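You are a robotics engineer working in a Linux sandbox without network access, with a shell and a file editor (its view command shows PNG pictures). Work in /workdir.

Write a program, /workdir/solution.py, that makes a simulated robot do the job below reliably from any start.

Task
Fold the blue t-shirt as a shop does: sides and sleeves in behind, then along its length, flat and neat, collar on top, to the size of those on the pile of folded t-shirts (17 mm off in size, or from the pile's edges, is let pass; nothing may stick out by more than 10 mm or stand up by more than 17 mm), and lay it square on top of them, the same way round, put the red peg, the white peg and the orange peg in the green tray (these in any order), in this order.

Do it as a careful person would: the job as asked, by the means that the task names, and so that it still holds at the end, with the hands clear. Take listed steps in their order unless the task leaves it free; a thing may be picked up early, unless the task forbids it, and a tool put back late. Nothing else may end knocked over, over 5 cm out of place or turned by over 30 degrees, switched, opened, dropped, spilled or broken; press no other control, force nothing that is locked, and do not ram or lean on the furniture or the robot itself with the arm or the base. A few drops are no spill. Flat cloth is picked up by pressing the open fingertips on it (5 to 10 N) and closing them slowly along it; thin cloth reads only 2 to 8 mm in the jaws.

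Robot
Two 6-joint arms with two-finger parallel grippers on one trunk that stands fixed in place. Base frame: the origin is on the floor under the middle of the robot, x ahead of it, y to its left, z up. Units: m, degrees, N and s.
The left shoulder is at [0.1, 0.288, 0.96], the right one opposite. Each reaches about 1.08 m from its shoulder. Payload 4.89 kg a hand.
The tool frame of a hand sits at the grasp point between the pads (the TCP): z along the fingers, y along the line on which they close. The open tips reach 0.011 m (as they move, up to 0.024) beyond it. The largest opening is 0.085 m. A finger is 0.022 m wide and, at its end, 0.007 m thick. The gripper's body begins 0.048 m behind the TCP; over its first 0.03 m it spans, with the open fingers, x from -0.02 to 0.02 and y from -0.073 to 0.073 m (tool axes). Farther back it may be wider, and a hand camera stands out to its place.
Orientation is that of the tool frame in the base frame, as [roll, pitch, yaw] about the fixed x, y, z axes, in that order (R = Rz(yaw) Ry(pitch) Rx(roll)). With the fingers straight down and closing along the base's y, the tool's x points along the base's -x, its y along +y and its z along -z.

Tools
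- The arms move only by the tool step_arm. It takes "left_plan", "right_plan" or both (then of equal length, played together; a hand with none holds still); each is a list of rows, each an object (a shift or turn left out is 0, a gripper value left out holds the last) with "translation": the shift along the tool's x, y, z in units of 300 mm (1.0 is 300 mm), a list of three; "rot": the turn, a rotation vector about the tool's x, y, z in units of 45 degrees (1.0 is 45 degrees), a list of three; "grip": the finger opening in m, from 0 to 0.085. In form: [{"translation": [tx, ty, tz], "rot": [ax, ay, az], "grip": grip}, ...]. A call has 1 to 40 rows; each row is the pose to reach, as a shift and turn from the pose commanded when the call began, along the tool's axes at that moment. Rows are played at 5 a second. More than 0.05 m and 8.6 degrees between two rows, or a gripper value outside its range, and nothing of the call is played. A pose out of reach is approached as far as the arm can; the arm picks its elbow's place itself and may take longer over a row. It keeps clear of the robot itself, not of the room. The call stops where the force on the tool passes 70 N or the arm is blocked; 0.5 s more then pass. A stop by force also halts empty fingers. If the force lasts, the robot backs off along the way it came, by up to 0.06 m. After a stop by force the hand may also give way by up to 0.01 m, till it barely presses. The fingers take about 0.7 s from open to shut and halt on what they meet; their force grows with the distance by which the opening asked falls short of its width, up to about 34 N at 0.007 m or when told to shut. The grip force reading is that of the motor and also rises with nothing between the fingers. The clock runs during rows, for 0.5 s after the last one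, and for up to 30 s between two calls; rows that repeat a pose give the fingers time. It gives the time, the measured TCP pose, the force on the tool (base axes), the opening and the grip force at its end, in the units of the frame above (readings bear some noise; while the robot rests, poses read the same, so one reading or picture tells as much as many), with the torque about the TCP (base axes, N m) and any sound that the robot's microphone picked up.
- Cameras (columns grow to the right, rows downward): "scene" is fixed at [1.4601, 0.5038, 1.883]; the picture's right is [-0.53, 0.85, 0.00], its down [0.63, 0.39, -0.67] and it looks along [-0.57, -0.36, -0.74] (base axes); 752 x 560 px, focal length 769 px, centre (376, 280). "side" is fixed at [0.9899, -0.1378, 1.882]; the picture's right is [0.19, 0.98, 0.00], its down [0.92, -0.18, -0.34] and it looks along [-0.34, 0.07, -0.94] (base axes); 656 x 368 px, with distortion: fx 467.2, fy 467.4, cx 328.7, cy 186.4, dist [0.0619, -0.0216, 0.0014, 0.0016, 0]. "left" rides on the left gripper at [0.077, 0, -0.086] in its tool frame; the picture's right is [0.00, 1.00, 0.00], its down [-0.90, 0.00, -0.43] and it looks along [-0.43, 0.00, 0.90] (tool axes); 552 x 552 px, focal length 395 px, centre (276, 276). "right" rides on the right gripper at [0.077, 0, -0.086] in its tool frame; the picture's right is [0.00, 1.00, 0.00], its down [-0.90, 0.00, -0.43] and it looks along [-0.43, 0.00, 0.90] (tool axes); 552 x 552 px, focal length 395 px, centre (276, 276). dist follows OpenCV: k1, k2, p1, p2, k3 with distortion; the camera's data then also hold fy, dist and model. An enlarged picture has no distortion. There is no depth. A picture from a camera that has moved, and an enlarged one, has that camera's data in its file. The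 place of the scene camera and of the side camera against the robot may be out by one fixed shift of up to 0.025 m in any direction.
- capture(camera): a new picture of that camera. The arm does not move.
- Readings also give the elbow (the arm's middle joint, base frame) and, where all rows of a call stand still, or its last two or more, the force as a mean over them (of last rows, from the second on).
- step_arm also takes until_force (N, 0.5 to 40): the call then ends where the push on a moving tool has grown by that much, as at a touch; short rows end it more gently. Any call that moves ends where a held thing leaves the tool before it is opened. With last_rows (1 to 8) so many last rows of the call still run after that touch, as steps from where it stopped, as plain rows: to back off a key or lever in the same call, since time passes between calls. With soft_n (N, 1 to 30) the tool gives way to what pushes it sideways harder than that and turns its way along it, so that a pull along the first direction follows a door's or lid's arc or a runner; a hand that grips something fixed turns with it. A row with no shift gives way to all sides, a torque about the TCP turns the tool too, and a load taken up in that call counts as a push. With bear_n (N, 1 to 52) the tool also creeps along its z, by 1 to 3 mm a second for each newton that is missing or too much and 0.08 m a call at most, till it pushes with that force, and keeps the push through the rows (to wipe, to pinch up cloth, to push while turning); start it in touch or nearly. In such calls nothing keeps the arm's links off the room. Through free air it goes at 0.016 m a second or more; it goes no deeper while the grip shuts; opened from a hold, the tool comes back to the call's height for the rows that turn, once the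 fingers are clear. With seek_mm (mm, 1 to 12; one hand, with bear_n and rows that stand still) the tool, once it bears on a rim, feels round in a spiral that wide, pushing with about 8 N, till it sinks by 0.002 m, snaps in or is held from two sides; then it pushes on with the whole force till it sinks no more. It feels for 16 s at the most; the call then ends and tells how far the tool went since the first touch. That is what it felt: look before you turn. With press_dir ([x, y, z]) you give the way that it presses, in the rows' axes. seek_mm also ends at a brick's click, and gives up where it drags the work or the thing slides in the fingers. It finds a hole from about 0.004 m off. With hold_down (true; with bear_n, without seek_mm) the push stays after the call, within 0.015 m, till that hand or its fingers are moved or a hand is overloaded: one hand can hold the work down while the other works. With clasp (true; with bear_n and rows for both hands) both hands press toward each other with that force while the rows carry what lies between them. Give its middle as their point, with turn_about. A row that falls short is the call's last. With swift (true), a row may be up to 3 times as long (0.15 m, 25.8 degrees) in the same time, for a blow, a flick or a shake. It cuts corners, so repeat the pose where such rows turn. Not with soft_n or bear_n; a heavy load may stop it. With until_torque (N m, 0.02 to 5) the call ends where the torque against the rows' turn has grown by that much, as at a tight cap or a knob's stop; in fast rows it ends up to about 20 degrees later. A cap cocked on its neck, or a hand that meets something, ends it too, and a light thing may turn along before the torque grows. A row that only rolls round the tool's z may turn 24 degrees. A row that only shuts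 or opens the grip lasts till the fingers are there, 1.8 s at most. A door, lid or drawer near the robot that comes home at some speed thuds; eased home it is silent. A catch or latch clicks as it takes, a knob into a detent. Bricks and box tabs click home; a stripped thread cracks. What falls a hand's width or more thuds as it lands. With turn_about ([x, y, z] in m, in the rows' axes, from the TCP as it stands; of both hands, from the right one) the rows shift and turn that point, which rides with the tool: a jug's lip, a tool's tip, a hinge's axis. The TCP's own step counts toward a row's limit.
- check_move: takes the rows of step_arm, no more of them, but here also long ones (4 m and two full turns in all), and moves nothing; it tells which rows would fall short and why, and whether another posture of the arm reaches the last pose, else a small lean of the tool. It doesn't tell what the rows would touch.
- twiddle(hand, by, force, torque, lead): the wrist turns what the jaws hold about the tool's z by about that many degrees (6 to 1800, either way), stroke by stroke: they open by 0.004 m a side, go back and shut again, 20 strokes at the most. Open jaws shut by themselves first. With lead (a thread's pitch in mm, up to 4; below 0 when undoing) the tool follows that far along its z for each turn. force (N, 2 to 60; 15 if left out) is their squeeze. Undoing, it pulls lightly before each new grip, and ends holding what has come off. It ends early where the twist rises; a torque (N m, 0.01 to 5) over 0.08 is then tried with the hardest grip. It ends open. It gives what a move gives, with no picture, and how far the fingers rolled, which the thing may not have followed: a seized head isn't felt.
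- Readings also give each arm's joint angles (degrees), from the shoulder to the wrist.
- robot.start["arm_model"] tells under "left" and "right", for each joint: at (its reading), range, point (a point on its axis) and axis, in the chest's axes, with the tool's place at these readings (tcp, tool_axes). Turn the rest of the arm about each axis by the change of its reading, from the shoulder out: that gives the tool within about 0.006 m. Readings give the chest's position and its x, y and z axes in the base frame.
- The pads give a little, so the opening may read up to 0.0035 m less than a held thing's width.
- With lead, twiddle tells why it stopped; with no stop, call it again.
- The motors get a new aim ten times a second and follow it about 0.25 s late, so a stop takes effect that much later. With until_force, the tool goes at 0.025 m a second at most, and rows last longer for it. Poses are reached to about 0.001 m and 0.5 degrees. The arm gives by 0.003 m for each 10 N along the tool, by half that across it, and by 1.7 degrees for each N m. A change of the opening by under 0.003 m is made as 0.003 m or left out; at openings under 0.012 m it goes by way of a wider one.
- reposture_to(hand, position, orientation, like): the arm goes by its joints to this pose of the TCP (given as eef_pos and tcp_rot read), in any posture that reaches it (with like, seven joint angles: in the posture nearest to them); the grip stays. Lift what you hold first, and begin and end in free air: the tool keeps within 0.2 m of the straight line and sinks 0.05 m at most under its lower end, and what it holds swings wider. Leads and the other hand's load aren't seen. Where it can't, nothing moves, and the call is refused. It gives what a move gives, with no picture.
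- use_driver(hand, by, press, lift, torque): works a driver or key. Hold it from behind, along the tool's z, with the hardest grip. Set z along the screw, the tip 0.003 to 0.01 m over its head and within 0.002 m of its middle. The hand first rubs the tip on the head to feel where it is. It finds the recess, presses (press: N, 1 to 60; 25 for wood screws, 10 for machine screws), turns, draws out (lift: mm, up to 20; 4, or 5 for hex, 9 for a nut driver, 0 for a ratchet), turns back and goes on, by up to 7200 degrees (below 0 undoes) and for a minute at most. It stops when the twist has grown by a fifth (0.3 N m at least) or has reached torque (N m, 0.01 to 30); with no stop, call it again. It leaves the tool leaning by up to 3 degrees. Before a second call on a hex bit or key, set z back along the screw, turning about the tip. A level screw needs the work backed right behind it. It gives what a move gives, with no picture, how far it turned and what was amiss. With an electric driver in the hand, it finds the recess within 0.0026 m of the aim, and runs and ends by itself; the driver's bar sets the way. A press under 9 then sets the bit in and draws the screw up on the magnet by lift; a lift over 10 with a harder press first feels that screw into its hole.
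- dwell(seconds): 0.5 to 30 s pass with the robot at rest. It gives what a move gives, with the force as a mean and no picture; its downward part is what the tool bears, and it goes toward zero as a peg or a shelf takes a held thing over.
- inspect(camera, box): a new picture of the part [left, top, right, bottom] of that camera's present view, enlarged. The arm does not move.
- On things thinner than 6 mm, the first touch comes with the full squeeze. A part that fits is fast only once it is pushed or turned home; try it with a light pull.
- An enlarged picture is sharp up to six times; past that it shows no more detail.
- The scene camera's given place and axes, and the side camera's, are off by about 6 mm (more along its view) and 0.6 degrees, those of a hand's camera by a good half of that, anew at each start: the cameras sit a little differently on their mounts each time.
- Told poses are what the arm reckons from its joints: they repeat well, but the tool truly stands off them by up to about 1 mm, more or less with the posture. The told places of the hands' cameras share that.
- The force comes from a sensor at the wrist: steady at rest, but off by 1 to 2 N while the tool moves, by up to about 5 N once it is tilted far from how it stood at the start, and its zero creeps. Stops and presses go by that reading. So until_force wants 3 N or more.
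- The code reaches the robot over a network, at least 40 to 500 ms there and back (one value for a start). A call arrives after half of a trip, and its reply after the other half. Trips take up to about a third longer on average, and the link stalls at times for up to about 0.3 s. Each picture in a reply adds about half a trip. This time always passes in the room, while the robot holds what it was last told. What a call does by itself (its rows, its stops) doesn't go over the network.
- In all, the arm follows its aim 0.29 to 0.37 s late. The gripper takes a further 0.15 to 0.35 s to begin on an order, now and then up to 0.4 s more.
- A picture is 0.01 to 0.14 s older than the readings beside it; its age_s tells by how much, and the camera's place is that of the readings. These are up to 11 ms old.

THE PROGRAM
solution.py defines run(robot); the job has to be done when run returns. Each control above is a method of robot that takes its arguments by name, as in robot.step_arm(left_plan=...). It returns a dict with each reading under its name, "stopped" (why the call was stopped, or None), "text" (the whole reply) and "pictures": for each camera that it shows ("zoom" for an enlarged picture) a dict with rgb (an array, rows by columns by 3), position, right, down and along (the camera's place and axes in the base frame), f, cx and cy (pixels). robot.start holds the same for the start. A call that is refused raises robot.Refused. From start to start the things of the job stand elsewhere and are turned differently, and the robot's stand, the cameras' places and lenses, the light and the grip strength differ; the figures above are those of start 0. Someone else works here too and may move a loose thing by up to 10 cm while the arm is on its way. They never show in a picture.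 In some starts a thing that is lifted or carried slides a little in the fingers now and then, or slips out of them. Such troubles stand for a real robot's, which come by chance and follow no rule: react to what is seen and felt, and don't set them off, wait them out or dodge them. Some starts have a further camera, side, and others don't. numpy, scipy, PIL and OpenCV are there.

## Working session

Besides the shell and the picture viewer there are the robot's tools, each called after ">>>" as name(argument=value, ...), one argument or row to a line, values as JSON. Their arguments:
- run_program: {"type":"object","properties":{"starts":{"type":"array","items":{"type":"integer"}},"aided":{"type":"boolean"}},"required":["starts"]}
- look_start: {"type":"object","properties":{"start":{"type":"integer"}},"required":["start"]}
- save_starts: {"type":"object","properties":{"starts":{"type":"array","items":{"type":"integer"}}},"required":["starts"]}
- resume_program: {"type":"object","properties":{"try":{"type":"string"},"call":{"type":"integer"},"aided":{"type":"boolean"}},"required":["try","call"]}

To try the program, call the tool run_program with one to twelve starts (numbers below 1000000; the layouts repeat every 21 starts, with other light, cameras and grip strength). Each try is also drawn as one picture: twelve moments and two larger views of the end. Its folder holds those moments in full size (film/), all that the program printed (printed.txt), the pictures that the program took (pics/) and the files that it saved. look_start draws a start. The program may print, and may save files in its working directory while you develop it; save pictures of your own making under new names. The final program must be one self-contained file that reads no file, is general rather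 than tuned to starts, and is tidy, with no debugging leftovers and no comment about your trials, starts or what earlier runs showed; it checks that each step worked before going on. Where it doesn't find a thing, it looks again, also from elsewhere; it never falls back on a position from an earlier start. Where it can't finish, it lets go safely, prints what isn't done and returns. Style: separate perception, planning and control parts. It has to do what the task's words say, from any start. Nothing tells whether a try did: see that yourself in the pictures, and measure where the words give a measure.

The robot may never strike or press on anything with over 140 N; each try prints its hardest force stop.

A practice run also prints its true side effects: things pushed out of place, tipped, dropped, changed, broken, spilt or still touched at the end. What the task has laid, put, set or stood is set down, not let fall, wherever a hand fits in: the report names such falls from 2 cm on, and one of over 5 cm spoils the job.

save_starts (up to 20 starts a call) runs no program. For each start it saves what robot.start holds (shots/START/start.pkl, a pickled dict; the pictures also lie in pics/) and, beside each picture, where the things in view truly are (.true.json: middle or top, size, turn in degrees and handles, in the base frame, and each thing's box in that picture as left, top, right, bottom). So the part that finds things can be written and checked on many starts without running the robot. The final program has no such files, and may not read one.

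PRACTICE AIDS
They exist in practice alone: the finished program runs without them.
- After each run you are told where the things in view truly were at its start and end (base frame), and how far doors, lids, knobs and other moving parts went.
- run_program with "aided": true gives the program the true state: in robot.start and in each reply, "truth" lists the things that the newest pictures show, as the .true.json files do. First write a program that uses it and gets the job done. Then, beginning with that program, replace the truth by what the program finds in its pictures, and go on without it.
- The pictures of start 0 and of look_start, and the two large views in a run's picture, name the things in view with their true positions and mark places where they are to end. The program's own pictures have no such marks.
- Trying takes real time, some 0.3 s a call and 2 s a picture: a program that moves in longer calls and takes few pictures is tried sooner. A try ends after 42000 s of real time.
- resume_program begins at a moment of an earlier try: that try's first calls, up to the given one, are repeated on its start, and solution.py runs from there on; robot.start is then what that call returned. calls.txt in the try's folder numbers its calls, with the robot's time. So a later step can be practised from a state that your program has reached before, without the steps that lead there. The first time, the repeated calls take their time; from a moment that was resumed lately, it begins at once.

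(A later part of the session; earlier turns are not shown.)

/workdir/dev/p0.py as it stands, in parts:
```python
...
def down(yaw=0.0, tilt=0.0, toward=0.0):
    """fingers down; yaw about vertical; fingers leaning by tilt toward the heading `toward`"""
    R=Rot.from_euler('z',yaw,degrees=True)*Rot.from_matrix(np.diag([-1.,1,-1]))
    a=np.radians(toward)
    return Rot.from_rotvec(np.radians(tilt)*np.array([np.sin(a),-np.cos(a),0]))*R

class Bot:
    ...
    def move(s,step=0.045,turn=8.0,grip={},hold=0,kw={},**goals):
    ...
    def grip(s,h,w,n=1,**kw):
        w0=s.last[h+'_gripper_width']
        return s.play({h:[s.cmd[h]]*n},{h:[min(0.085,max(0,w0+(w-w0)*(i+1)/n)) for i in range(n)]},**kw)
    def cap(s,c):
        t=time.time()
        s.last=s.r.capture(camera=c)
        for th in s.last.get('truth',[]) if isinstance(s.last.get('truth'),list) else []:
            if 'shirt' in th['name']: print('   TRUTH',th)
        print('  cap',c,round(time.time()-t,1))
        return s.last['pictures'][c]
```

>>> run_program(
  starts=[10],
  aided=true,
)

```text
start 10: the program crashed; ended at 11 s after 10 calls; force stops 0; side effects: child tee is still touched; picture: runs/003_start10/film.png
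truly, at the start (base frame, m): blue t-shirt middle [0.903, 0.449, 0.775], its own corners (two of the hem, then the upper outer ends) [[0.952, 0.431, 0.747], [0.886, 0.434, 0.747], [0.818, 0.426, 0.747], [0.967, 0.489, 0.747]], the middle of its top edge [0.848, 0.462, 0.768], 20% lying open; red peg middle [0.681, 0.488, 0.748], turned 77.0 degrees; peg dish top [0.68, -0.39, 0.744], turned -90.0 degrees; white peg middle [0.679, 0.384, 0.748], turned -22.0 degrees; orange peg middle [0.715, 0.27, 0.748], turned -90.0 degrees
truly, at the end (base frame, m): blue t-shirt middle [0.904, 0.449, 0.769], its own corners (two of the hem, then the upper outer ends) [[0.952, 0.431, 0.747], [0.886, 0.434, 0.747], [0.818, 0.426, 0.747], [0.967, 0.489, 0.747]], the middle of its top edge [0.849, 0.463, 0.765], 20% lying open; red peg middle [0.681, 0.488, 0.748], turned 77.0 degrees; peg dish top [0.68, -0.39, 0.744], turned -90.0 degrees; white peg middle [0.679, 0.384, 0.748], turned -22.0 degrees; orange peg middle [0.715, 0.27, 0.748], turned -90.0 degrees; wicker basket middle [0.905, 0.444, 0.775], turned 2.0 degrees; green tray middle [0.68, -0.39, 0.757], turned -90.0 degrees
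t', 'centre': [0.903, 0.449, 0.775], 'corners': [[0.88, 0.342, 0.748], [1.001, 0.417, 0.748], [0.908, 0.547, 0.782], [0.806, 0.441, 0.752]], 'top_z': 0.837, 'own_corners': [[0.952, 0.431, 0.747], [0.886, 0.434, 0.747], [0.818, 0.426, 0.747], [0.967, 0.489, 0.747]], 'lies_open': 0.2, 'neck': [0.848, 0.462, 0.768]}
   TRUTH {'name': 'folded red t-shirt', 'centre': [0.925, -0.288, 0.771], 'size': [0.189, 0.229, 0.021], 'yaw': -103.0, 'tilt': 0, 'foot_top_z': [0.761, 0.782]}
   TRUTH {'name': 'folded white t-shirt', 'centre': [0.924, -0.287, 0.75], 'size': [0.189, 0.229, 0.021], 'yaw': -106.0, 'tilt': 0, 'foot_top_z': [0.738, 0.762]}
  cap left 0.5
   TRUTH {'name': 'blue t-shirt', 'centre': [0.903, 0.449, 0.775], 'corners': [[0.88, 0.342, 0.748], [1.001, 0.417, 0.748], [0.908, 0.547, 0.782], [0.806, 0.441, 0.752]], 'top_z': 0.837, 'own_corners': [[0.952, 0.431, 0.747], [0.886, 0.434, 0.747], [0.818, 0.426, 0.747], [0.967, 0.489, 0.747]], 'lies_open': 0.2, 'neck': [0.848, 0.462, 0.768]}
   TRUTH {'name': 'folded red t-shirt', 'centre': [0.925, -0.288, 0.771], 'size': [0.189, 0.229, 0.021], 'yaw': -103.0, 'tilt': 0, 'foot_top_z': [0.761, 0.782]}
   TRUTH {'name': 'folded white t-shirt', 'centre': [0.924, -0.287, 0.75], 'size': [0.189, 0.229, 0.021], 'yaw': -106.0, 'tilt': 0, 'foot_top_z': [0.738, 0.762]}
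  cap right 0.4
  t=7.2 real 1.4 right at [ 0.599 -0.151  1.1  ] err 0.7 F [-0.1, -0.7, -0.3] w 0.0852 gf 0.0 stop None pics []
  t=8.6 real 1.1 left at [0.883 0.449 0.9  ] err 0.8 F [-0.3, 0.7, 0.7] w 0.0504 gf 0.0 stop None pics []
  t=10.6 real 8.9 left at [0.893 0.449 0.801] err 0.8 F [-0.1, 0.1, 1.3] w 0.0504 gf 0.0 stop None pics []
   TRUTH {'name': 'blue t-shirt', 'centre': [0.904, 0.449, 0.769], 'corners': [[0.88, 0.342, 0.748], [1.001, 0.417, 0.748], [0.908, 0.548, 0.781], [0.806, 0.442, 0.752]], 'top_z': 0.814, 'own_corners': [[0.952, 0.431, 0.747], [0.886, 0.434, 0.747], [0.818, 0.426, 0.747], [0.967, 0.489, 0.747]], 'lies_open': 0.2, 'neck': [0.849, 0.463, 0.765]}
  cap left 1.5
Traceback (most recent call last):
  File "solution.py", line 76, in run
    b.grip('left',0.0,5)
    ~~~~~~^^^^^^^^^^^^^^
  File "solution.py", line 51, in grip
    w0=s.last[h+'_gripper_width']
       ~~~~~~^^^^^^^^^^^^^^^^^^^^
KeyError: 'left_gripper_width'
```

```bash
cd /workdir/runs/003_start10; ls -R . | head -50; cat printed.txt | cut -c1-600 | head -60; cat calls.txt | cut -c1-200
```

```text
.:
calls.txt
film
film.png
pics
printed.txt
solution.py

./film:
00_0s.png
01_0s.png
02_0s.png
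03_7s.png
04_7s.png
05_7s.png
06_7s.png
07_7s.png
08_7s.png
09_11s.png
10_11s.png
11_11s.png

./pics:
000_left.json
000_left.png
000_right.json
000_right.png
000_scene.json
000_scene.png
000_side.json
000_side.png
002_left.json
002_left.png
003_right.json
003_right.png
005_left.json
005_left.png
006_right.json
006_right.png
011_left.json
011_left.png
dict_keys(['stopped', 'text', 'clock', 'left_eef_pos', 'left_tcp_rot', 'left_wrist_force', 'left_ft_torque', 'left_gripper_width', 'left_grip_force', 'left_joint angles', 'left_elbow', 'right_eef_pos', 'right_tcp_rot', 'right_wrist_force', 'right_ft_torque', 'right_gripper_width', 'right_grip_force', 'right_joint angles', 'right_elbow', 'chest position', 'chest axes', 'truth', 'pictures', 'arm_model'])
[{'name': 'blue t-shirt', 'centre': [0.903, 0.449, 0.775], 'corners': [[0.88, 0.342, 0.748], [1.001, 0.417, 0.748], [0.908, 0.547, 0.782], [0.806, 0.441, 0.752]], 'top_z': 0.837, 'own_corners': [[0.952, 0.431, 0.747], [0.886, 0.434, 0.747], [0.818, 0.426, 0.747], [0.967, 0.489, 0.747]], 'lies_open': 0.2, 'neck': [0.848, 0.462, 0.768]}, {'name': 'red peg', 'centre': [0.681, 0.488, 0.748], 'size': [0.096, 0.019, 0.016], 'yaw': 77.0, 'tilt': 0, 'foot_top_z': [0.74, 0.756]}, {'name': 'peg dish', 'top': [0.68, -0.39, 0.744], 'size': [0.144, 0.104], 'yaw': -90.0}, {'name': 'white peg', 'centre': [0.
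  t=2.4 real 1.4 left at [0.72  0.449 1.149] err 0.6 F [-0.4, -0.4, 0.0] w 0.0852 gf 0.0 stop None pics []
  t=2.4 real 1.4 right at [ 0.72  -0.271  1.151] err 0.7 F [0.0, -0.6, 0.5] w 0.0852 gf 0.0 stop None pics []
clock: 2.4
left_eef_pos: [0.7199, 0.4491, 1.1494]
left_tcp_rot: [180.0, -0.1, 179.9]
left_wrist_force: [-0.4, -0.4, 0.0]
left_ft_torque: [0.04, -0.08, -0.01]
left_gripper_width: 0.0852
left_grip_force: 0.0
left_joint angles: [-14.2, 21.6, 0.0, 63.0, 84.5, 90.0, -14.3]
left_elbow: [0.2139, 0.452, 1.3551]
right_eef_pos: [0.7196, -0.2711, 1.1506]
right_tcp_rot: [180.0, -0.1, -179.7]
right_wrist_force: [0.0, -0.6, 0.5]
right_ft_torque: [0.06, -0.01, -0.01]
right_gripper_width: 0.0852
right_grip_force: 0.0
right_joint angles: [1.3, 24.1, 0.0, 59.3, 83.3, 90.0, 1.0]
right_elbow: [0.233, -0.4091, 1.3482]
left joints allow a turn about the tool's z of: [160.0, -190.0]
right joints allow a turn about the tool's z of: [170.0, -170.0]
chest position: [0.0001, -0.0, 0.9601]
chest axes: [[1.0, -0.0001, -0.0001], [0.0001, 1.0, 0.0], [0.0001, 0.0, 1.0]]
dict_keys(['stopped', 'text', 'clock', 'left_eef_pos', 'left_tcp_rot', 'left_wrist_force', 'left_ft_torque', 'left_gripper_width', 'left_grip_force', 'left_joint angles', 'left_elbow', 'right_eef_pos', 'right_tcp_rot', 'right_wrist_force', 'right_ft_torque', 'right_gripper_width', 'right_grip_force', 'right_joint angles', 'right_elbow', "left joints allow a turn about the tool's z of", "right joints allow a turn about the tool's z of", 'chest position', 'chest axes', 'truth', 'pictures'])
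   TRUTH {'name': 'blue t-shirt', 'centre': [0.903, 0.449, 0.775], 'corners': [[0.88, 0.342, 0.748], [1.001, 0.417, 0.748], [0.908, 0.547, 0.782], [0.806, 0.441, 0.752]], 'top_z': 0.837, 'own_corners': [[0.952, 0.431, 0.747], [0.886, 0.434, 0.747], [0.818, 0.426, 0.747], [0.967, 0.489, 0.747]], 'lies_open': 0.2, 'neck': [0.848, 0.462, 0.768]}
   TRUTH {'name': 'folded red t-shirt', 'centre': [0.925, -0.288, 0.771], 'size': [0.189, 0.229, 0.021], 'yaw': -103.0, 'tilt': 0, 'foot_top_z': [0.761, 0.782]}
   TRUTH {'name': 'folded white t-shirt', 'centre': [0.924, -0.287, 0.75], 'size': [0.189, 0.229, 0.021], 'yaw': -106.0, 'tilt': 0, 'foot_top_z': [0.738, 0.762]}
  cap left 0.5
   TRUTH {'name': 'blue t-shirt', 'centre': [0.903, 0.449, 0.775], 'corners': [[0.88, 0.342, 0.748], [1.001, 0.417, 0.748], [0.908, 0.547, 0.782], [0.806, 0.441, 0.752]], 'top_z': 0.837, 'own_corners': [[0.952, 0.431, 0.747], [0.886, 0.434, 0.747], [0.818, 0.426, 0.747], [0.967, 0.489, 0.747]], 'lies_open': 0.2, 'neck': [0.848, 0.462, 0.768]}
   TRUTH {'name': 'folded red t-shirt', 'centre': [0.925, -0.288, 0.771], 'size': [0.189, 0.229, 0.021], 'yaw': -103.0, 'tilt': 0, 'foot_top_z': [0.761, 0.782]}
   TRUTH {'name': 'folded white t-shirt', 'centre': [0.924, -0.287, 0.75], 'size': [0.189, 0.229, 0.021], 'yaw': -106.0, 'tilt': 0, 'foot_top_z': [0.738, 0.762]}
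  cap right 0.4
  t=4.6 real 1.2 left at [0.85  0.449 1.   ] err 0.5 F [0.2, 0.2, 0.5] w 0.0852 gf 0.1 stop None pics []
  t=4.6 real 1.2 right at [ 0.85  -0.271  1.001] err 0.6 F [0.3, -1.1, 0.8] w 0.0852 gf 0.0 stop None pics []
   TRUTH {'name': 'blue t-shirt', 'centre': [0.903, 0.449, 0.775], 'corners': [[0.88, 0.342, 0.748], [1.001, 0.417, 0.748], [0.908, 0.547, 0.782], [0.806, 0.441, 0.752]], 'top_z': 0.837, 'own_corners': [[0.952, 0.431, 0.747], [0.886, 0.434, 0.747], [0.818, 0.426, 0.747], [0.967, 0.489, 0.747]], 'lies_open': 0.2, 'neck': [0.848, 0.462, 0.768]}
   TRUTH {'name': 'folded red t-shirt', 'centre': [0.925, -0.288, 0.771], 'size': [0.189, 0.229, 0.021], 'yaw': -103.0, 'tilt': 0, 'foot_top_z': [0.761, 0.782]}
   TRUTH {'name': 'folded white t-shirt', 'centre': [0.924, -0.287, 0.75], 'size': [0.189, 0.229, 0.021], 'yaw': -106.0, 'tilt': 0, 'foot_top_z': [0.738, 0.762]}
  cap left 0.5
   TRUTH {'name': 'blue t-shirt', 'centre': [0.903, 0.449, 0.775], 'corners': [[0.88, 0.342, 0.748], [1.001, 0.417, 0.748], [0.908, 0.547, 0.782], [0.806, 0.441, 0.752]], 'top_z': 0.837, 'own_corners': [[0.952, 0.431, 0.747], [0.886, 0.434, 0.747], [0.818, 0.426, 0.747], [0.967, 0.489, 0.747]], 'lies_open': 0.2, 'neck': [0.848, 0.462, 0.768]}
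   TRUTH {'name': 'folded red t-shirt', 'centre': [0.925, -0.288, 0.771], 'size': [0.189, 0.229, 0.021], 'yaw': -103.0, 'tilt': 0, 'foot_top_z': [0.761, 0.782]}
   TRUTH {'name': 'folded white t-shirt', 'centre': [0.924, -0.287, 0.75], 'size': [0.189, 0.229, 0.021], 'yaw': -106.0, 'tilt': 0, 'foot_top_z': [0.738, 0.762]}
  cap right 0.4
  t=7.2 real 1.4 right at [ 0.599 -0.151  1.1  ] err 0.7 F [-0.1, -0.7, -0.3] w 0.0852 gf 0.0 stop None pics []
  t=8.6 real 1.1 left at [0.883 0.449 0.9  ] err 0.8 F [-0.3, 0.7, 0.7] w 0.0504 gf 0.0 stop None pics []
  t=10.6 real 8.9 left at [0.893 0.449 0.801] err 0.8 F [-0.1, 0.1, 1.3] w 0.0504 gf 0.0 stop None pics []
   TRUTH {'name': 'blue t-shirt', 'centre': [0.904, 0.449, 0.769], 'corners': [[0.88, 0.342, 0.748], [1.001, 0.417, 0.748], [0.908, 0.548, 0.781], [0.806, 0.442, 0.752]], 'top_z': 0.814, 'own_corners': [[0.952, 0.431, 0.747], [0.886, 0.434, 0.747], [0.818, 0.426, 0.747], [0.967, 0.489, 0.747]], 'lies_open': 0.2, 'neck': [0.849, 0.463, 0.765]}
  cap left 1.5
Traceback (most recent call last):
  File "solution.py", line 76, in run
    b.grip('left',0.0,5)
    ~~~~~~^^^^^^^^^^^^^^
  File "solution.py", line 51, in grip
    w0=s.last[h+'_gripper_width']
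       ~~~~~~^^^^^^^^^^^^^^^^^^^^
1 2.4 s step_arm
2 2.5 s capture
3 2.7 s capture
4 4.6 s step_arm
5 4.7 s capture
6 4.9 s capture
7 7.2 s step_arm
8 8.6 s step_arm
9 10.6 s step_arm
10 10.7 s capture
```

View /workdir/runs/003_start10/film.png

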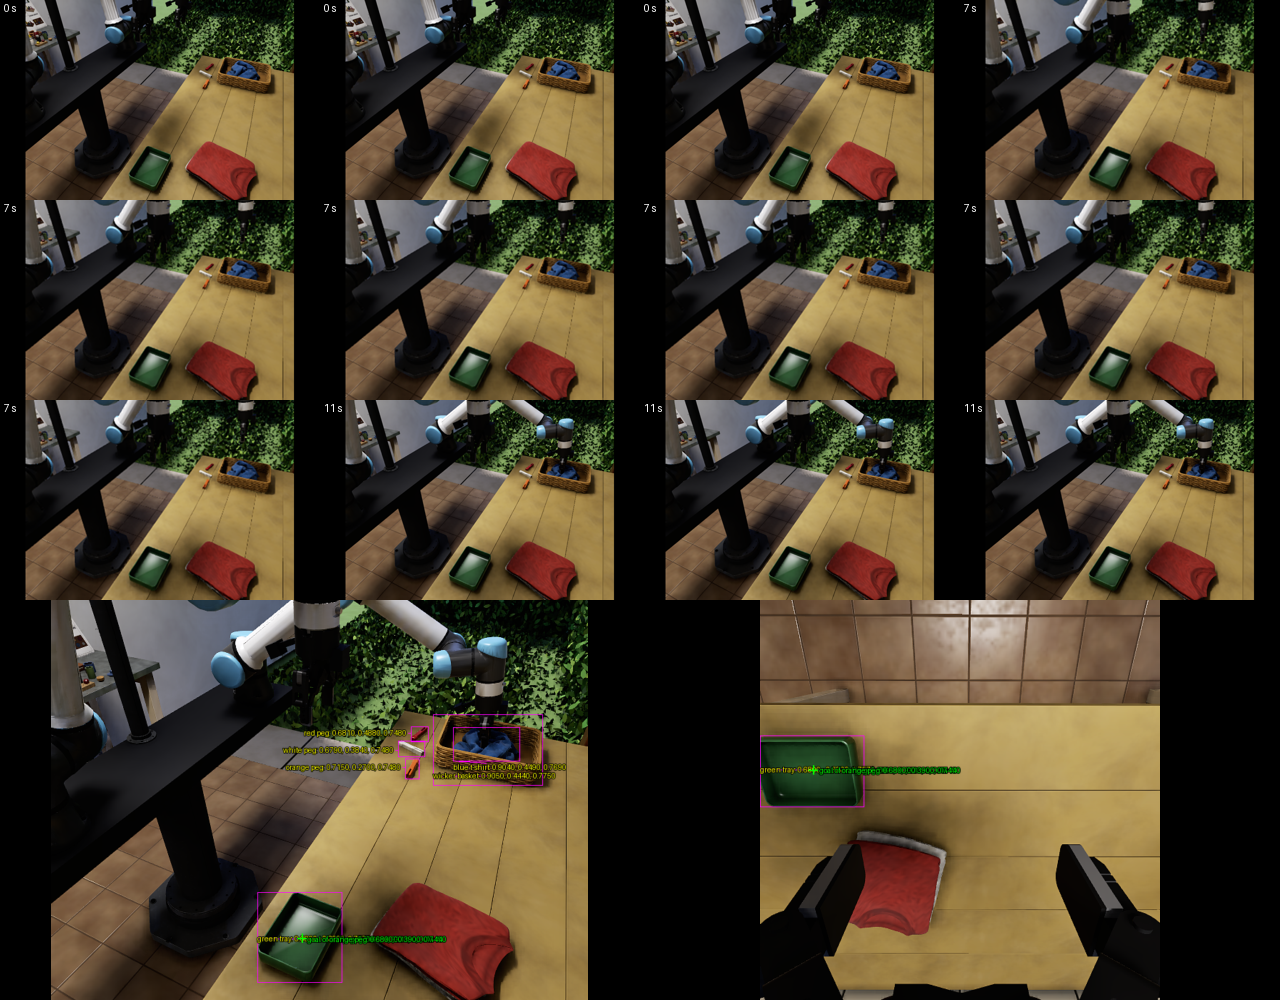

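```bash
cd /workdir/dev; python3 - <<'EOF'
s=open('p0.py').read()
i=s.index("    def cap(")
s=s[:i]+'''    def cap(s,c,show=True):
        r=s.r.capture(camera=c)
        s.truth={t['name']:t for t in r.get('truth',[])}
        t=s.truth.get('blue t-shirt')
        if t and show: print('   TRUTH',c,'own',t['own_corners'],'neck',t['neck'],'open',t['lies_open'],'top',t['top_z'])
        return r['pictures'][c]
'''
open('p0.py','w').write(s)
EOF
cat > e1.py <<'EOF'
def run(robot):
    t0=time.time()
    b=Bot(robot)
    T=robot.start['truth']
    sh=[t for t in T if t['name']=='blue t-shirt'][0]
    c=np.array(sh['centre'])
    r=b.move(left=([0.72,c[1],1.15],down()),right=([0.72,c[1]-0.72,1.15],down()))
    b.cap('left'),b.cap('right')
    for k,t in b.truth.items():
        if 'folded' in k: print(t)
    b.move(right=([0.6,c[1]-0.6,1.1],down()),left=([c[0]-0.02,c[1],0.90],down(0,15,0)),grip={'left':0.05})
    b.move(left=([c[0]-0.01,c[1],0.79],down(0,15,0)),step=0.03)
    b.grip('left',0.0,3)
    b.cap('left')
    b.move(left=([c[0]-0.1,c[1],1.25],down(0,10,0)),step=0.045)
    b.cap('scene');b.cap('side')
    b.move(left=([0.75,c[1]-0.3,1.3],down(0,0,0)),right=([0.65,c[1]-0.75,1.1],down(90,50,90)),step=0.045)
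    b.cap('scene');b.cap('side');b.cap('left');b.cap('right')
    print('real',time.time()-t0)
EOF
cat p0.py e1.py > ../solution.py
```

```text
(no output)
```

>>> run_program(
  starts=[10,11,4,1],
  aided=true,
)

```text
start 10: the program ran to its end; ended at 18 s after 15 calls; force stops 0; side effects: child tee is still touched; picture: runs/004_start10/film.png
truly, at the start (base frame, m): blue t-shirt middle [0.903, 0.449, 0.775], its own corners (two of the hem, then the upper outer ends) [[0.952, 0.431, 0.747], [0.886, 0.434, 0.747], [0.818, 0.426, 0.747], [0.967, 0.489, 0.747]], the middle of its top edge [0.848, 0.462, 0.768], 20% lying open; red peg middle [0.681, 0.488, 0.748], turned 77.0 degrees; peg dish top [0.68, -0.39, 0.744], turned -90.0 degrees; white peg middle [0.679, 0.384, 0.748], turned -22.0 degrees; orange peg middle [0.715, 0.27, 0.748], turned -90.0 degrees
truly, at the end (base frame, m): blue t-shirt middle [0.778, 0.254, 1.18], its own corners (two of the hem, then the upper outer ends) [[0.822, 0.229, 1.025], [0.773, 0.246, 1.084], [0.692, 0.244, 1.17], [0.806, 0.31, 1.044]], the middle of its top edge [0.716, 0.255, 1.229], 14% lying open; red peg middle [0.681, 0.488, 0.748], turned 77.0 degrees; peg dish top [0.68, -0.39, 0.744], turned -90.0 degrees; white peg middle [0.679, 0.384, 0.748], turned -22.0 degrees; orange peg middle [0.715, 0.27, 0.748], turned -90.0 degrees; green tray middle [0.68, -0.39, 0.757], turned -90.0 degrees; folded red t-shirt middle [0.925, -0.288, 0.771], turned -103.0 degrees
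TRUTH left own [[0.952, 0.431, 0.747], [0.886, 0.434, 0.747], [0.818, 0.426, 0.747], [0.967, 0.489, 0.747]] neck [0.848, 0.462, 0.768] open 0.2 top 0.837
   TRUTH right own [[0.952, 0.431, 0.747], [0.886, 0.434, 0.747], [0.818, 0.426, 0.747], [0.967, 0.489, 0.747]] neck [0.848, 0.462, 0.768] open 0.2 top 0.837
{'name': 'folded red t-shirt', 'centre': [0.925, -0.288, 0.771], 'size': [0.189, 0.229, 0.021], 'yaw': -103.0, 'tilt': 0, 'foot_top_z': [0.761, 0.782]}
{'name': 'folded white t-shirt', 'centre': [0.924, -0.287, 0.75], 'size': [0.189, 0.229, 0.021], 'yaw': -106.0, 'tilt': 0, 'foot_top_z': [0.738, 0.762]}
  t=5.1 real 1.5 right at [ 0.6   -0.151  1.1  ] err 0.6 F [-0.6, -1.6, 0.7] w 0.0852 gf 0.0 stop None pics []
  t=5.1 real 1.5 left at [0.882 0.449 0.9  ] err 0.7 F [-0.3, 0.4, 0.6] w 0.0504 gf 0.1 stop None pics []
  t=6.7 real 8.8 left at [0.893 0.449 0.791] err 0.9 F [-0.2, 0.3, 1.9] w 0.0504 gf 0.4 stop None pics []
  t=11.0 real 52.6 left at [0.893 0.449 0.791] err 1.1 F [-0.1, 0.9, 3.3] w 0.008 gf 21.2 stop None pics []
   TRUTH left own [[0.952, 0.43, 0.747], [0.88, 0.428, 0.747], [0.817, 0.427, 0.747], [0.971, 0.488, 0.747]] neck [0.848, 0.463, 0.763] open 0.2 top 0.807
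  t=14.4 real 34.1 left at [0.802 0.449 1.25 ] err 0.8 F [-0.3, -0.1, 0.0] w 0.008 gf 19.6 stop None pics []
   TRUTH scene own [[0.868, 0.418, 0.999], [0.819, 0.438, 1.055], [0.737, 0.44, 1.133], [0.855, 0.505, 1.015]] neck [0.757, 0.452, 1.194] open 0.15 top 1.25
   TRUTH side own [[0.871, 0.417, 1.0], [0.82, 0.439, 1.055], [0.737, 0.44, 1.133], [0.857, 0.504, 1.016]] neck [0.756, 0.451, 1.194] open 0.15 top 1.25
  t=17.5 real 23.0 left at [0.767 0.253 1.282] err 106.9 F [0.8, 0.0, -0.5] w 0.008 gf 19.3 stop None pics []
  t=17.5 real 23.0 right at [ 0.634 -0.255  1.1  ] err 48.5 F [1.7, 0.4, 1.1] w 0.0852 gf 0.0 stop None pics []
   TRUTH scene own [[0.821, 0.228, 1.025], [0.774, 0.245, 1.084], [0.692, 0.245, 1.169], [0.806, 0.307, 1.043]] neck [0.716, 0.255, 1.229] open 0.14 top 1.283
   TRUTH side own [[0.829, 0.207, 1.027], [0.774, 0.236, 1.084], [0.692, 0.242, 1.17], [0.804, 0.301, 1.041]] neck [0.716, 0.254, 1.229] open 0.15 top 1.283
   TRUTH left own [[0.828, 0.218, 1.026], [0.775, 0.241, 1.084], [0.692, 0.245, 1.169], [0.805, 0.309, 1.043]] neck [0.716, 0.255, 1.229] open 0.15 top 1.283
   TRUTH right own [[0.823, 0.232, 1.025], [0.774, 0.248, 1.084], [0.692, 0.244, 1.17], [0.806, 0.314, 1.044]] neck [0.716, 0.255, 1.229] open 0.14 top 1.283
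real 136.44639205932617

start 11: the program ran to its end; ended at 21 s after 15 calls; force stops 0; side effects: child tee is still touched; picture: runs/004_start11/film.png
truly, at the start (base frame, m): blue t-shirt middle [0.95, 0.536, 0.775], its own corners (two of the hem, then the upper outer ends) [[0.995, 0.51, 0.747], [0.93, 0.524, 0.747], [0.862, 0.527, 0.747], [1.02, 0.564, 0.747]], the middle of its top edge [0.897, 0.558, 0.768], 20% lying open; red peg middle [0.715, 0.6, 0.748], turned -18.0 degrees; peg dish top [0.73, -0.24, 0.744], turned -90.0 degrees; white peg middle [0.696, 0.542, 0.748], turned 0.0 degrees; orange peg middle [0.717, 0.467, 0.748], turned -79.0 degrees
truly, at the end (base frame, m): blue t-shirt middle [0.785, 0.327, 1.165], its own corners (two of the hem, then the upper outer ends) [[0.821, 0.285, 0.993], [0.776, 0.326, 1.067], [0.696, 0.333, 1.176], [0.801, 0.372, 1.031]], the middle of its top edge [0.727, 0.341, 1.232], 14% lying open; red peg middle [0.715, 0.6, 0.748], turned -18.0 degrees; peg dish top [0.73, -0.24, 0.744], turned -90.0 degrees; white peg middle [0.696, 0.542, 0.748], turned 0.0 degrees; orange peg middle [0.717, 0.467, 0.748], turned -79.0 degrees; green tray middle [0.73, -0.24, 0.757], turned -90.0 degrees
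  t=2.8 real 1.8 left at [0.72  0.536 1.15 ] err 0.3 F [-0.2, 0.3, -0.6] w 0.0852 gf 0.1 stop None pics []
  t=2.8 real 1.8 right at [ 0.72  -0.184  1.15 ] err 0.5 F [-0.3, 0.0, -0.4] w 0.0852 gf 0.1 stop None pics []
   TRUTH left own [[0.995, 0.51, 0.747], [0.93, 0.524, 0.747], [0.862, 0.527, 0.747], [1.02, 0.564, 0.747]] neck [0.897, 0.558, 0.768] open 0.2 top 0.837
   TRUTH right own [[0.995, 0.51, 0.747], [0.93, 0.524, 0.747], [0.862, 0.527, 0.747], [1.02, 0.564, 0.747]] neck [0.897, 0.558, 0.768] open 0.2 top 0.837
  t=5.5 real 1.7 right at [ 0.6   -0.064  1.1  ] err 0.6 F [0.3, -0.1, 0.0] w 0.0852 gf 0.0 stop None pics []
  t=5.5 real 1.7 left at [0.93  0.536 0.9  ] err 0.5 F [-1.4, 0.1, 0.7] w 0.0504 gf 0.2 stop None pics []
  t=7.0 real 8.6 left at [0.94  0.536 0.791] err 1.0 F [-1.5, 0.2, 2.5] w 0.0504 gf 0.1 stop None pics []
  t=14.6 real 85.8 left at [0.939 0.537 0.791] err 1.6 F [-1.5, 0.9, 2.7] w 0.0081 gf 8.7 stop None pics []
   TRUTH left own [[0.995, 0.509, 0.747], [0.924, 0.521, 0.747], [0.86, 0.531, 0.747], [1.023, 0.564, 0.747]] neck [0.897, 0.561, 0.763] open 0.21 top 0.808
  t=17.7 real 27.8 left at [0.851 0.536 1.239] err 10.9 F [-1.3, 0.1, -0.4] w 0.0075 gf 7.3 stop None pics []
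   TRUTH scene own [[0.898, 0.504, 0.957], [0.856, 0.535, 1.03], [0.777, 0.543, 1.13], [0.893, 0.585, 0.996]] neck [0.803, 0.55, 1.188] open 0.14 top 1.241
   TRUTH side own [[0.903, 0.501, 0.957], [0.858, 0.534, 1.03], [0.777, 0.542, 1.129], [0.892, 0.585, 0.995]] neck [0.803, 0.549, 1.188] open 0.15 top 1.241
  t=20.8 real 24.7 left at [0.779 0.328 1.279] err 99.0 F [-0.1, 0.5, -0.3] w 0.0075 gf 6.7 stop None pics []
  t=20.8 real 24.7 right at [ 0.639 -0.179  1.1  ] err 37.0 F [0.7, -0.8, -0.3] w 0.0852 gf 0.0 stop None pics []
   TRUTH scene own [[0.82, 0.313, 0.992], [0.778, 0.339, 1.068], [0.696, 0.335, 1.175], [0.806, 0.389, 1.035]] neck [0.727, 0.341, 1.232] open 0.14 top 1.283
   TRUTH side own [[0.814, 0.303, 0.992], [0.774, 0.335, 1.068], [0.695, 0.335, 1.176], [0.802, 0.381, 1.033]] neck [0.726, 0.342, 1.233] open 0.13 top 1.283
   TRUTH left own [[0.813, 0.285, 0.993], [0.772, 0.328, 1.068], [0.695, 0.334, 1.176], [0.8, 0.375, 1.031]] neck [0.726, 0.342, 1.232] open 0.14 top 1.283
   TRUTH right own [[0.819, 0.279, 0.994], [0.775, 0.325, 1.068], [0.696, 0.334, 1.176], [0.801, 0.371, 1.031]] neck [0.727, 0.341, 1.232] open 0.14 top 1.283
real 162.948317527771

start 4: the program ran to its end; ended at 24 s after 15 calls; force stops 0; side effects: child tee is still touched; picture: runs/004_start4/film.png
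truly, at the start (base frame, m): blue t-shirt middle [0.905, 0.592, 0.775], its own corners (two of the hem, then the upper outer ends) [[0.952, 0.569, 0.747], [0.887, 0.578, 0.747], [0.819, 0.576, 0.747], [0.973, 0.625, 0.747]], the middle of its top edge [0.851, 0.609, 0.768], 21% lying open; red peg middle [0.693, 0.719, 0.748], turned 66.0 degrees; peg dish top [0.68, -0.19, 0.744], turned -90.0 degrees; white peg middle [0.665, 0.61, 0.748], turned 17.0 degrees; orange peg middle [0.707, 0.486, 0.748], turned -101.0 degrees; green tray middle [0.68, -0.19, 0.757], turned -90.0 degrees
truly, at the end (base frame, m): blue t-shirt middle [0.759, 0.325, 1.191], its own corners (two of the hem, then the upper outer ends) [[0.767, 0.301, 1.028], [0.749, 0.325, 1.101], [0.674, 0.325, 1.193], [0.767, 0.381, 1.052]], the middle of its top edge [0.703, 0.332, 1.253], 14% lying open; red peg middle [0.693, 0.719, 0.748], turned 66.0 degrees; peg dish top [0.68, -0.19, 0.744], turned -90.0 degrees; white peg middle [0.665, 0.61, 0.748], turned 17.0 degrees; orange peg middle [0.707, 0.486, 0.748], turned -101.0 degrees; green tray middle [0.68, -0.19, 0.757], turned -90.0 degrees
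  t=3.9 real 2.2 left at [0.719 0.593 1.15 ] err 1.4 F [0.0, -0.2, -0.1] w 0.0853 gf 0.0 stop None pics []
  t=3.9 real 2.2 right at [ 0.72  -0.127  1.15 ] err 1.2 F [0.3, -0.4, 0.1] w 0.0853 gf 0.0 stop None pics []
   TRUTH left own [[0.952, 0.569, 0.747], [0.887, 0.578, 0.747], [0.819, 0.576, 0.747], [0.973, 0.625, 0.747]] neck [0.851, 0.609, 0.768] open 0.21 top 0.837
   TRUTH right own [[0.952, 0.569, 0.747], [0.887, 0.578, 0.747], [0.819, 0.576, 0.747], [0.973, 0.625, 0.747]] neck [0.851, 0.609, 0.768] open 0.21 top 0.837
  t=8.2 real 2.1 right at [ 0.6   -0.008  1.1  ] err 0.2 F [0.7, -0.5, 0.6] w 0.0853 gf 0.0 stop None pics []
  t=8.2 real 2.1 left at [0.884 0.592 0.9  ] err 1.0 F [0.0, 0.8, -0.1] w 0.0504 gf 0.0 stop None pics []
  t=9.9 real 8.3 left at [0.894 0.592 0.791] err 1.3 F [0.1, 0.7, 1.5] w 0.0504 gf 0.3 stop None pics []
  t=13.3 real 39.8 left at [0.894 0.592 0.791] err 1.2 F [0.5, 1.1, 2.3] w 0.0064 gf 31.4 stop None pics []
   TRUTH left own [[0.953, 0.568, 0.747], [0.882, 0.574, 0.747], [0.818, 0.577, 0.747], [0.976, 0.625, 0.747]] neck [0.852, 0.611, 0.763] open 0.21 top 0.808
  t=17.0 real 35.3 left at [0.804 0.592 1.249] err 1.1 F [-0.1, 0.7, -0.8] w 0.0064 gf 30.8 stop None pics []
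   TRUTH scene own [[0.83, 0.56, 0.991], [0.807, 0.59, 1.059], [0.735, 0.593, 1.142], [0.839, 0.644, 1.012]] neck [0.759, 0.6, 1.204] open 0.15 top 1.254
   TRUTH side own [[0.832, 0.56, 0.991], [0.809, 0.59, 1.059], [0.735, 0.592, 1.142], [0.839, 0.644, 1.012]] neck [0.759, 0.599, 1.204] open 0.15 top 1.255
  t=21.5 real 29.4 left at [0.755 0.326 1.293] err 35.3 F [-0.1, 0.1, -0.6] w 0.0064 gf 30.7 stop None pics []
  t=21.5 real 29.4 right at [ 0.646 -0.147  1.1  ] err 11.9 F [0.6, 0.7, 0.7] w 0.0853 gf 0.1 stop None pics []
   TRUTH scene own [[0.767, 0.304, 1.028], [0.75, 0.327, 1.101], [0.674, 0.326, 1.193], [0.768, 0.38, 1.052]] neck [0.703, 0.333, 1.253] open 0.14 top 1.301
   TRUTH side own [[0.768, 0.308, 1.028], [0.75, 0.329, 1.101], [0.674, 0.325, 1.193], [0.769, 0.386, 1.053]] neck [0.703, 0.332, 1.253] open 0.14 top 1.301
   TRUTH left own [[0.767, 0.297, 1.028], [0.749, 0.324, 1.101], [0.674, 0.324, 1.193], [0.766, 0.378, 1.051]] neck [0.703, 0.332, 1.253] open 0.13 top 1.301
   TRUTH right own [[0.767, 0.294, 1.028], [0.749, 0.323, 1.101], [0.674, 0.324, 1.193], [0.766, 0.376, 1.051]] neck [0.703, 0.332, 1.253] open 0.13 top 1.301
real 151.22626042366028

start 1: the program ran to its end; ended at 18 s after 15 calls; force stops 0; side effects: child tee is still touched; picture: runs/004_start1/film.png
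truly, at the start (base frame, m): blue t-shirt middle [0.91, 0.085, 0.775], its own corners (two of the hem, then the upper outer ends) [[0.962, 0.08, 0.747], [0.897, 0.066, 0.747], [0.834, 0.04, 0.747], [0.961, 0.141, 0.747]], the middle of its top edge [0.853, 0.083, 0.768], 20% lying open; red peg middle [0.669, 0.201, 0.748], turned 158.0 degrees; peg dish top [0.68, -0.74, 0.744], turned -90.0 degrees; white peg middle [0.656, 0.079, 0.748], turned -20.0 degrees; orange peg middle [0.666, 0.008, 0.748], turned -10.0 degrees
truly, at the end (base frame, m): blue t-shirt middle [0.834, 0.081, 1.09], its own corners (two of the hem, then the upper outer ends) [[0.869, 0.065, 0.945], [0.84, 0.082, 1.006], [0.786, 0.048, 1.062], [0.825, 0.155, 0.951]], the middle of its top edge [0.771, 0.05, 1.113], 16% lying open; red peg middle [0.669, 0.201, 0.748], turned 158.0 degrees; peg dish top [0.68, -0.74, 0.744], turned -90.0 degrees; white peg middle [0.656, 0.079, 0.748], turned -20.0 degrees; orange peg middle [0.666, 0.008, 0.748], turned -10.0 degrees; green tray middle [0.68, -0.74, 0.757], turned -90.0 degrees; wicker basket middle [0.913, 0.08, 0.775], turned 17.0 degrees
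, -0.8] w 0.0853 gf 0.2 stop None pics []
  t=2.6 real 1.6 right at [ 0.721 -0.635  1.149] err 1.0 F [-0.2, 0.3, -1.1] w 0.0853 gf 0.0 stop None pics []
   TRUTH left own [[0.962, 0.08, 0.747], [0.897, 0.066, 0.747], [0.834, 0.04, 0.747], [0.961, 0.141, 0.747]] neck [0.853, 0.083, 0.768] open 0.2 top 0.837
   TRUTH right own [[0.962, 0.08, 0.747], [0.897, 0.066, 0.747], [0.834, 0.04, 0.747], [0.961, 0.141, 0.747]] neck [0.853, 0.083, 0.768] open 0.2 top 0.837
{'name': 'folded red t-shirt', 'centre': [0.936, -0.622, 0.771], 'size': [0.189, 0.229, 0.021], 'yaw': -74.0, 'tilt': 0, 'foot_top_z': [0.761, 0.782]}
  t=4.9 real 1.4 right at [ 0.601 -0.515  1.1  ] err 0.9 F [0.2, -0.5, -0.4] w 0.0853 gf 0.1 stop None pics []
  t=4.9 real 1.4 left at [0.889 0.086 0.9  ] err 1.0 F [-0.2, 0.1, -0.5] w 0.0503 gf 0.0 stop None pics []
  t=6.3 real 8.2 left at [0.9   0.086 0.79 ] err 0.6 F [-1.2, -0.5, 1.9] w 0.0503 gf 0.2 stop None pics []
  t=13.6 real 99.9 left at [0.9   0.086 0.791] err 1.4 F [-0.5, 1.0, 3.1] w 0.0085 gf 11.7 stop None pics []
   TRUTH left own [[0.962, 0.08, 0.747], [0.894, 0.06, 0.747], [0.834, 0.039, 0.747], [0.962, 0.141, 0.747]] neck [0.854, 0.083, 0.765] open 0.2 top 0.807
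  t=16.3 real 24.8 left at [0.819 0.085 1.197] err 53.6 F [0.4, -0.6, -0.8] w 0.0082 gf 9.8 stop None pics []
   TRUTH scene own [[0.866, 0.073, 0.945], [0.841, 0.086, 1.006], [0.788, 0.051, 1.062], [0.825, 0.158, 0.95]] neck [0.773, 0.053, 1.113] open 0.16 top 1.193
   TRUTH side own [[0.869, 0.068, 0.945], [0.842, 0.085, 1.005], [0.788, 0.052, 1.061], [0.826, 0.157, 0.95]] neck [0.773, 0.053, 1.113] open 0.16 top 1.192
  t=17.4 real 7.2 left at [0.817 0.082 1.197] err 321.0 F [-0.3, -0.2, -1.5] w 0.0082 gf 9.7 stop None pics []
  t=17.4 real 7.2 right at [ 0.605 -0.526  1.1  ] err 146.1 F [-0.1, 0.2, -0.7] w 0.0853 gf 0.1 stop None pics []
   TRUTH scene own [[0.869, 0.06, 0.946], [0.84, 0.08, 1.006], [0.785, 0.047, 1.062], [0.826, 0.147, 0.949]] neck [0.771, 0.05, 1.113] open 0.16 top 1.193
   TRUTH side own [[0.87, 0.064, 0.946], [0.841, 0.082, 1.006], [0.786, 0.047, 1.062], [0.825, 0.152, 0.95]] neck [0.771, 0.05, 1.113] open 0.16 top 1.193
   TRUTH left own [[0.87, 0.066, 0.946], [0.841, 0.082, 1.006], [0.786, 0.048, 1.062], [0.825, 0.155, 0.951]] neck [0.771, 0.05, 1.113] open 0.16 top 1.193
   TRUTH right own [[0.869, 0.065, 0.945], [0.84, 0.082, 1.006], [0.786, 0.048, 1.062], [0.825, 0.156, 0.951]] neck [0.771, 0.05, 1.113] open 0.16 top 1.193
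real 151.9253363609314
```

```bash
cd /workdir; cat > dev/mont.py <<'EOF'
#!/usr/bin/env python3
"""mont.py out cols size files..."""
import sys,cv2,numpy as np,os
out,cols,size=sys.argv[1],int(sys.argv[2]),int(sys.argv[3]); ims=[]
for f in sys.argv[4:]:
    im=cv2.imread(f)
    if im is None: continue
    s=size/max(im.shape[:2]); im=cv2.resize(im,None,fx=s,fy=s,interpolation=cv2.INTER_AREA if s<1 else cv2.INTER_CUBIC)
    p=f.split('/'); lab=(p[-3][-10:]+' ' if len(p)>2 and p[-2] in('pics','film') else p[-2][-10:]+' ' if len(p)>1 else '')+p[-1][:-4]
    cv2.putText(im,lab,(3,14),0,0.45,(0,0,0),3);cv2.putText(im,lab,(3,14),0,0.45,(0,255,255),1)
    ims.append(im)
H=max(i.shape[0] for i in ims);W=max(i.shape[1] for i in ims)
ims=[cv2.copyMakeBorder(i,0,H-i.shape[0],0,W-i.shape[1],0) for i in ims]
while len(ims)%cols: ims.append(np.zeros_like(ims[0]))
cv2.imwrite(out,np.vstack([np.hstack(ims[r:r+cols]) for r in range(0,len(ims),cols)]))
EOF
chmod +x dev/mont.py; ls runs/004_start4/pics/*.png; dev/mont.py tmp/a.png 3 600 runs/004_start4/pics/002_left.png runs/004_start10/pics/003_right.png  runs/004_start4/pics/00[5-9]_left.png runs/004_start4/pics/01*_{scene,left,right}.png
```

```text
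runs/004_start4/pics/000_left.png
runs/004_start4/pics/000_right.png
runs/004_start4/pics/000_scene.png
runs/004_start4/pics/000_side.png
runs/004_start4/pics/002_left.png
runs/004_start4/pics/003_right.png
runs/004_start4/pics/009_left.png
runs/004_start4/pics/011_scene.png
runs/004_start4/pics/012_side.png
runs/004_start4/pics/014_scene.png
runs/004_start4/pics/015_side.png
runs/004_start4/pics/016_left.png
runs/004_start4/pics/017_right.png
```

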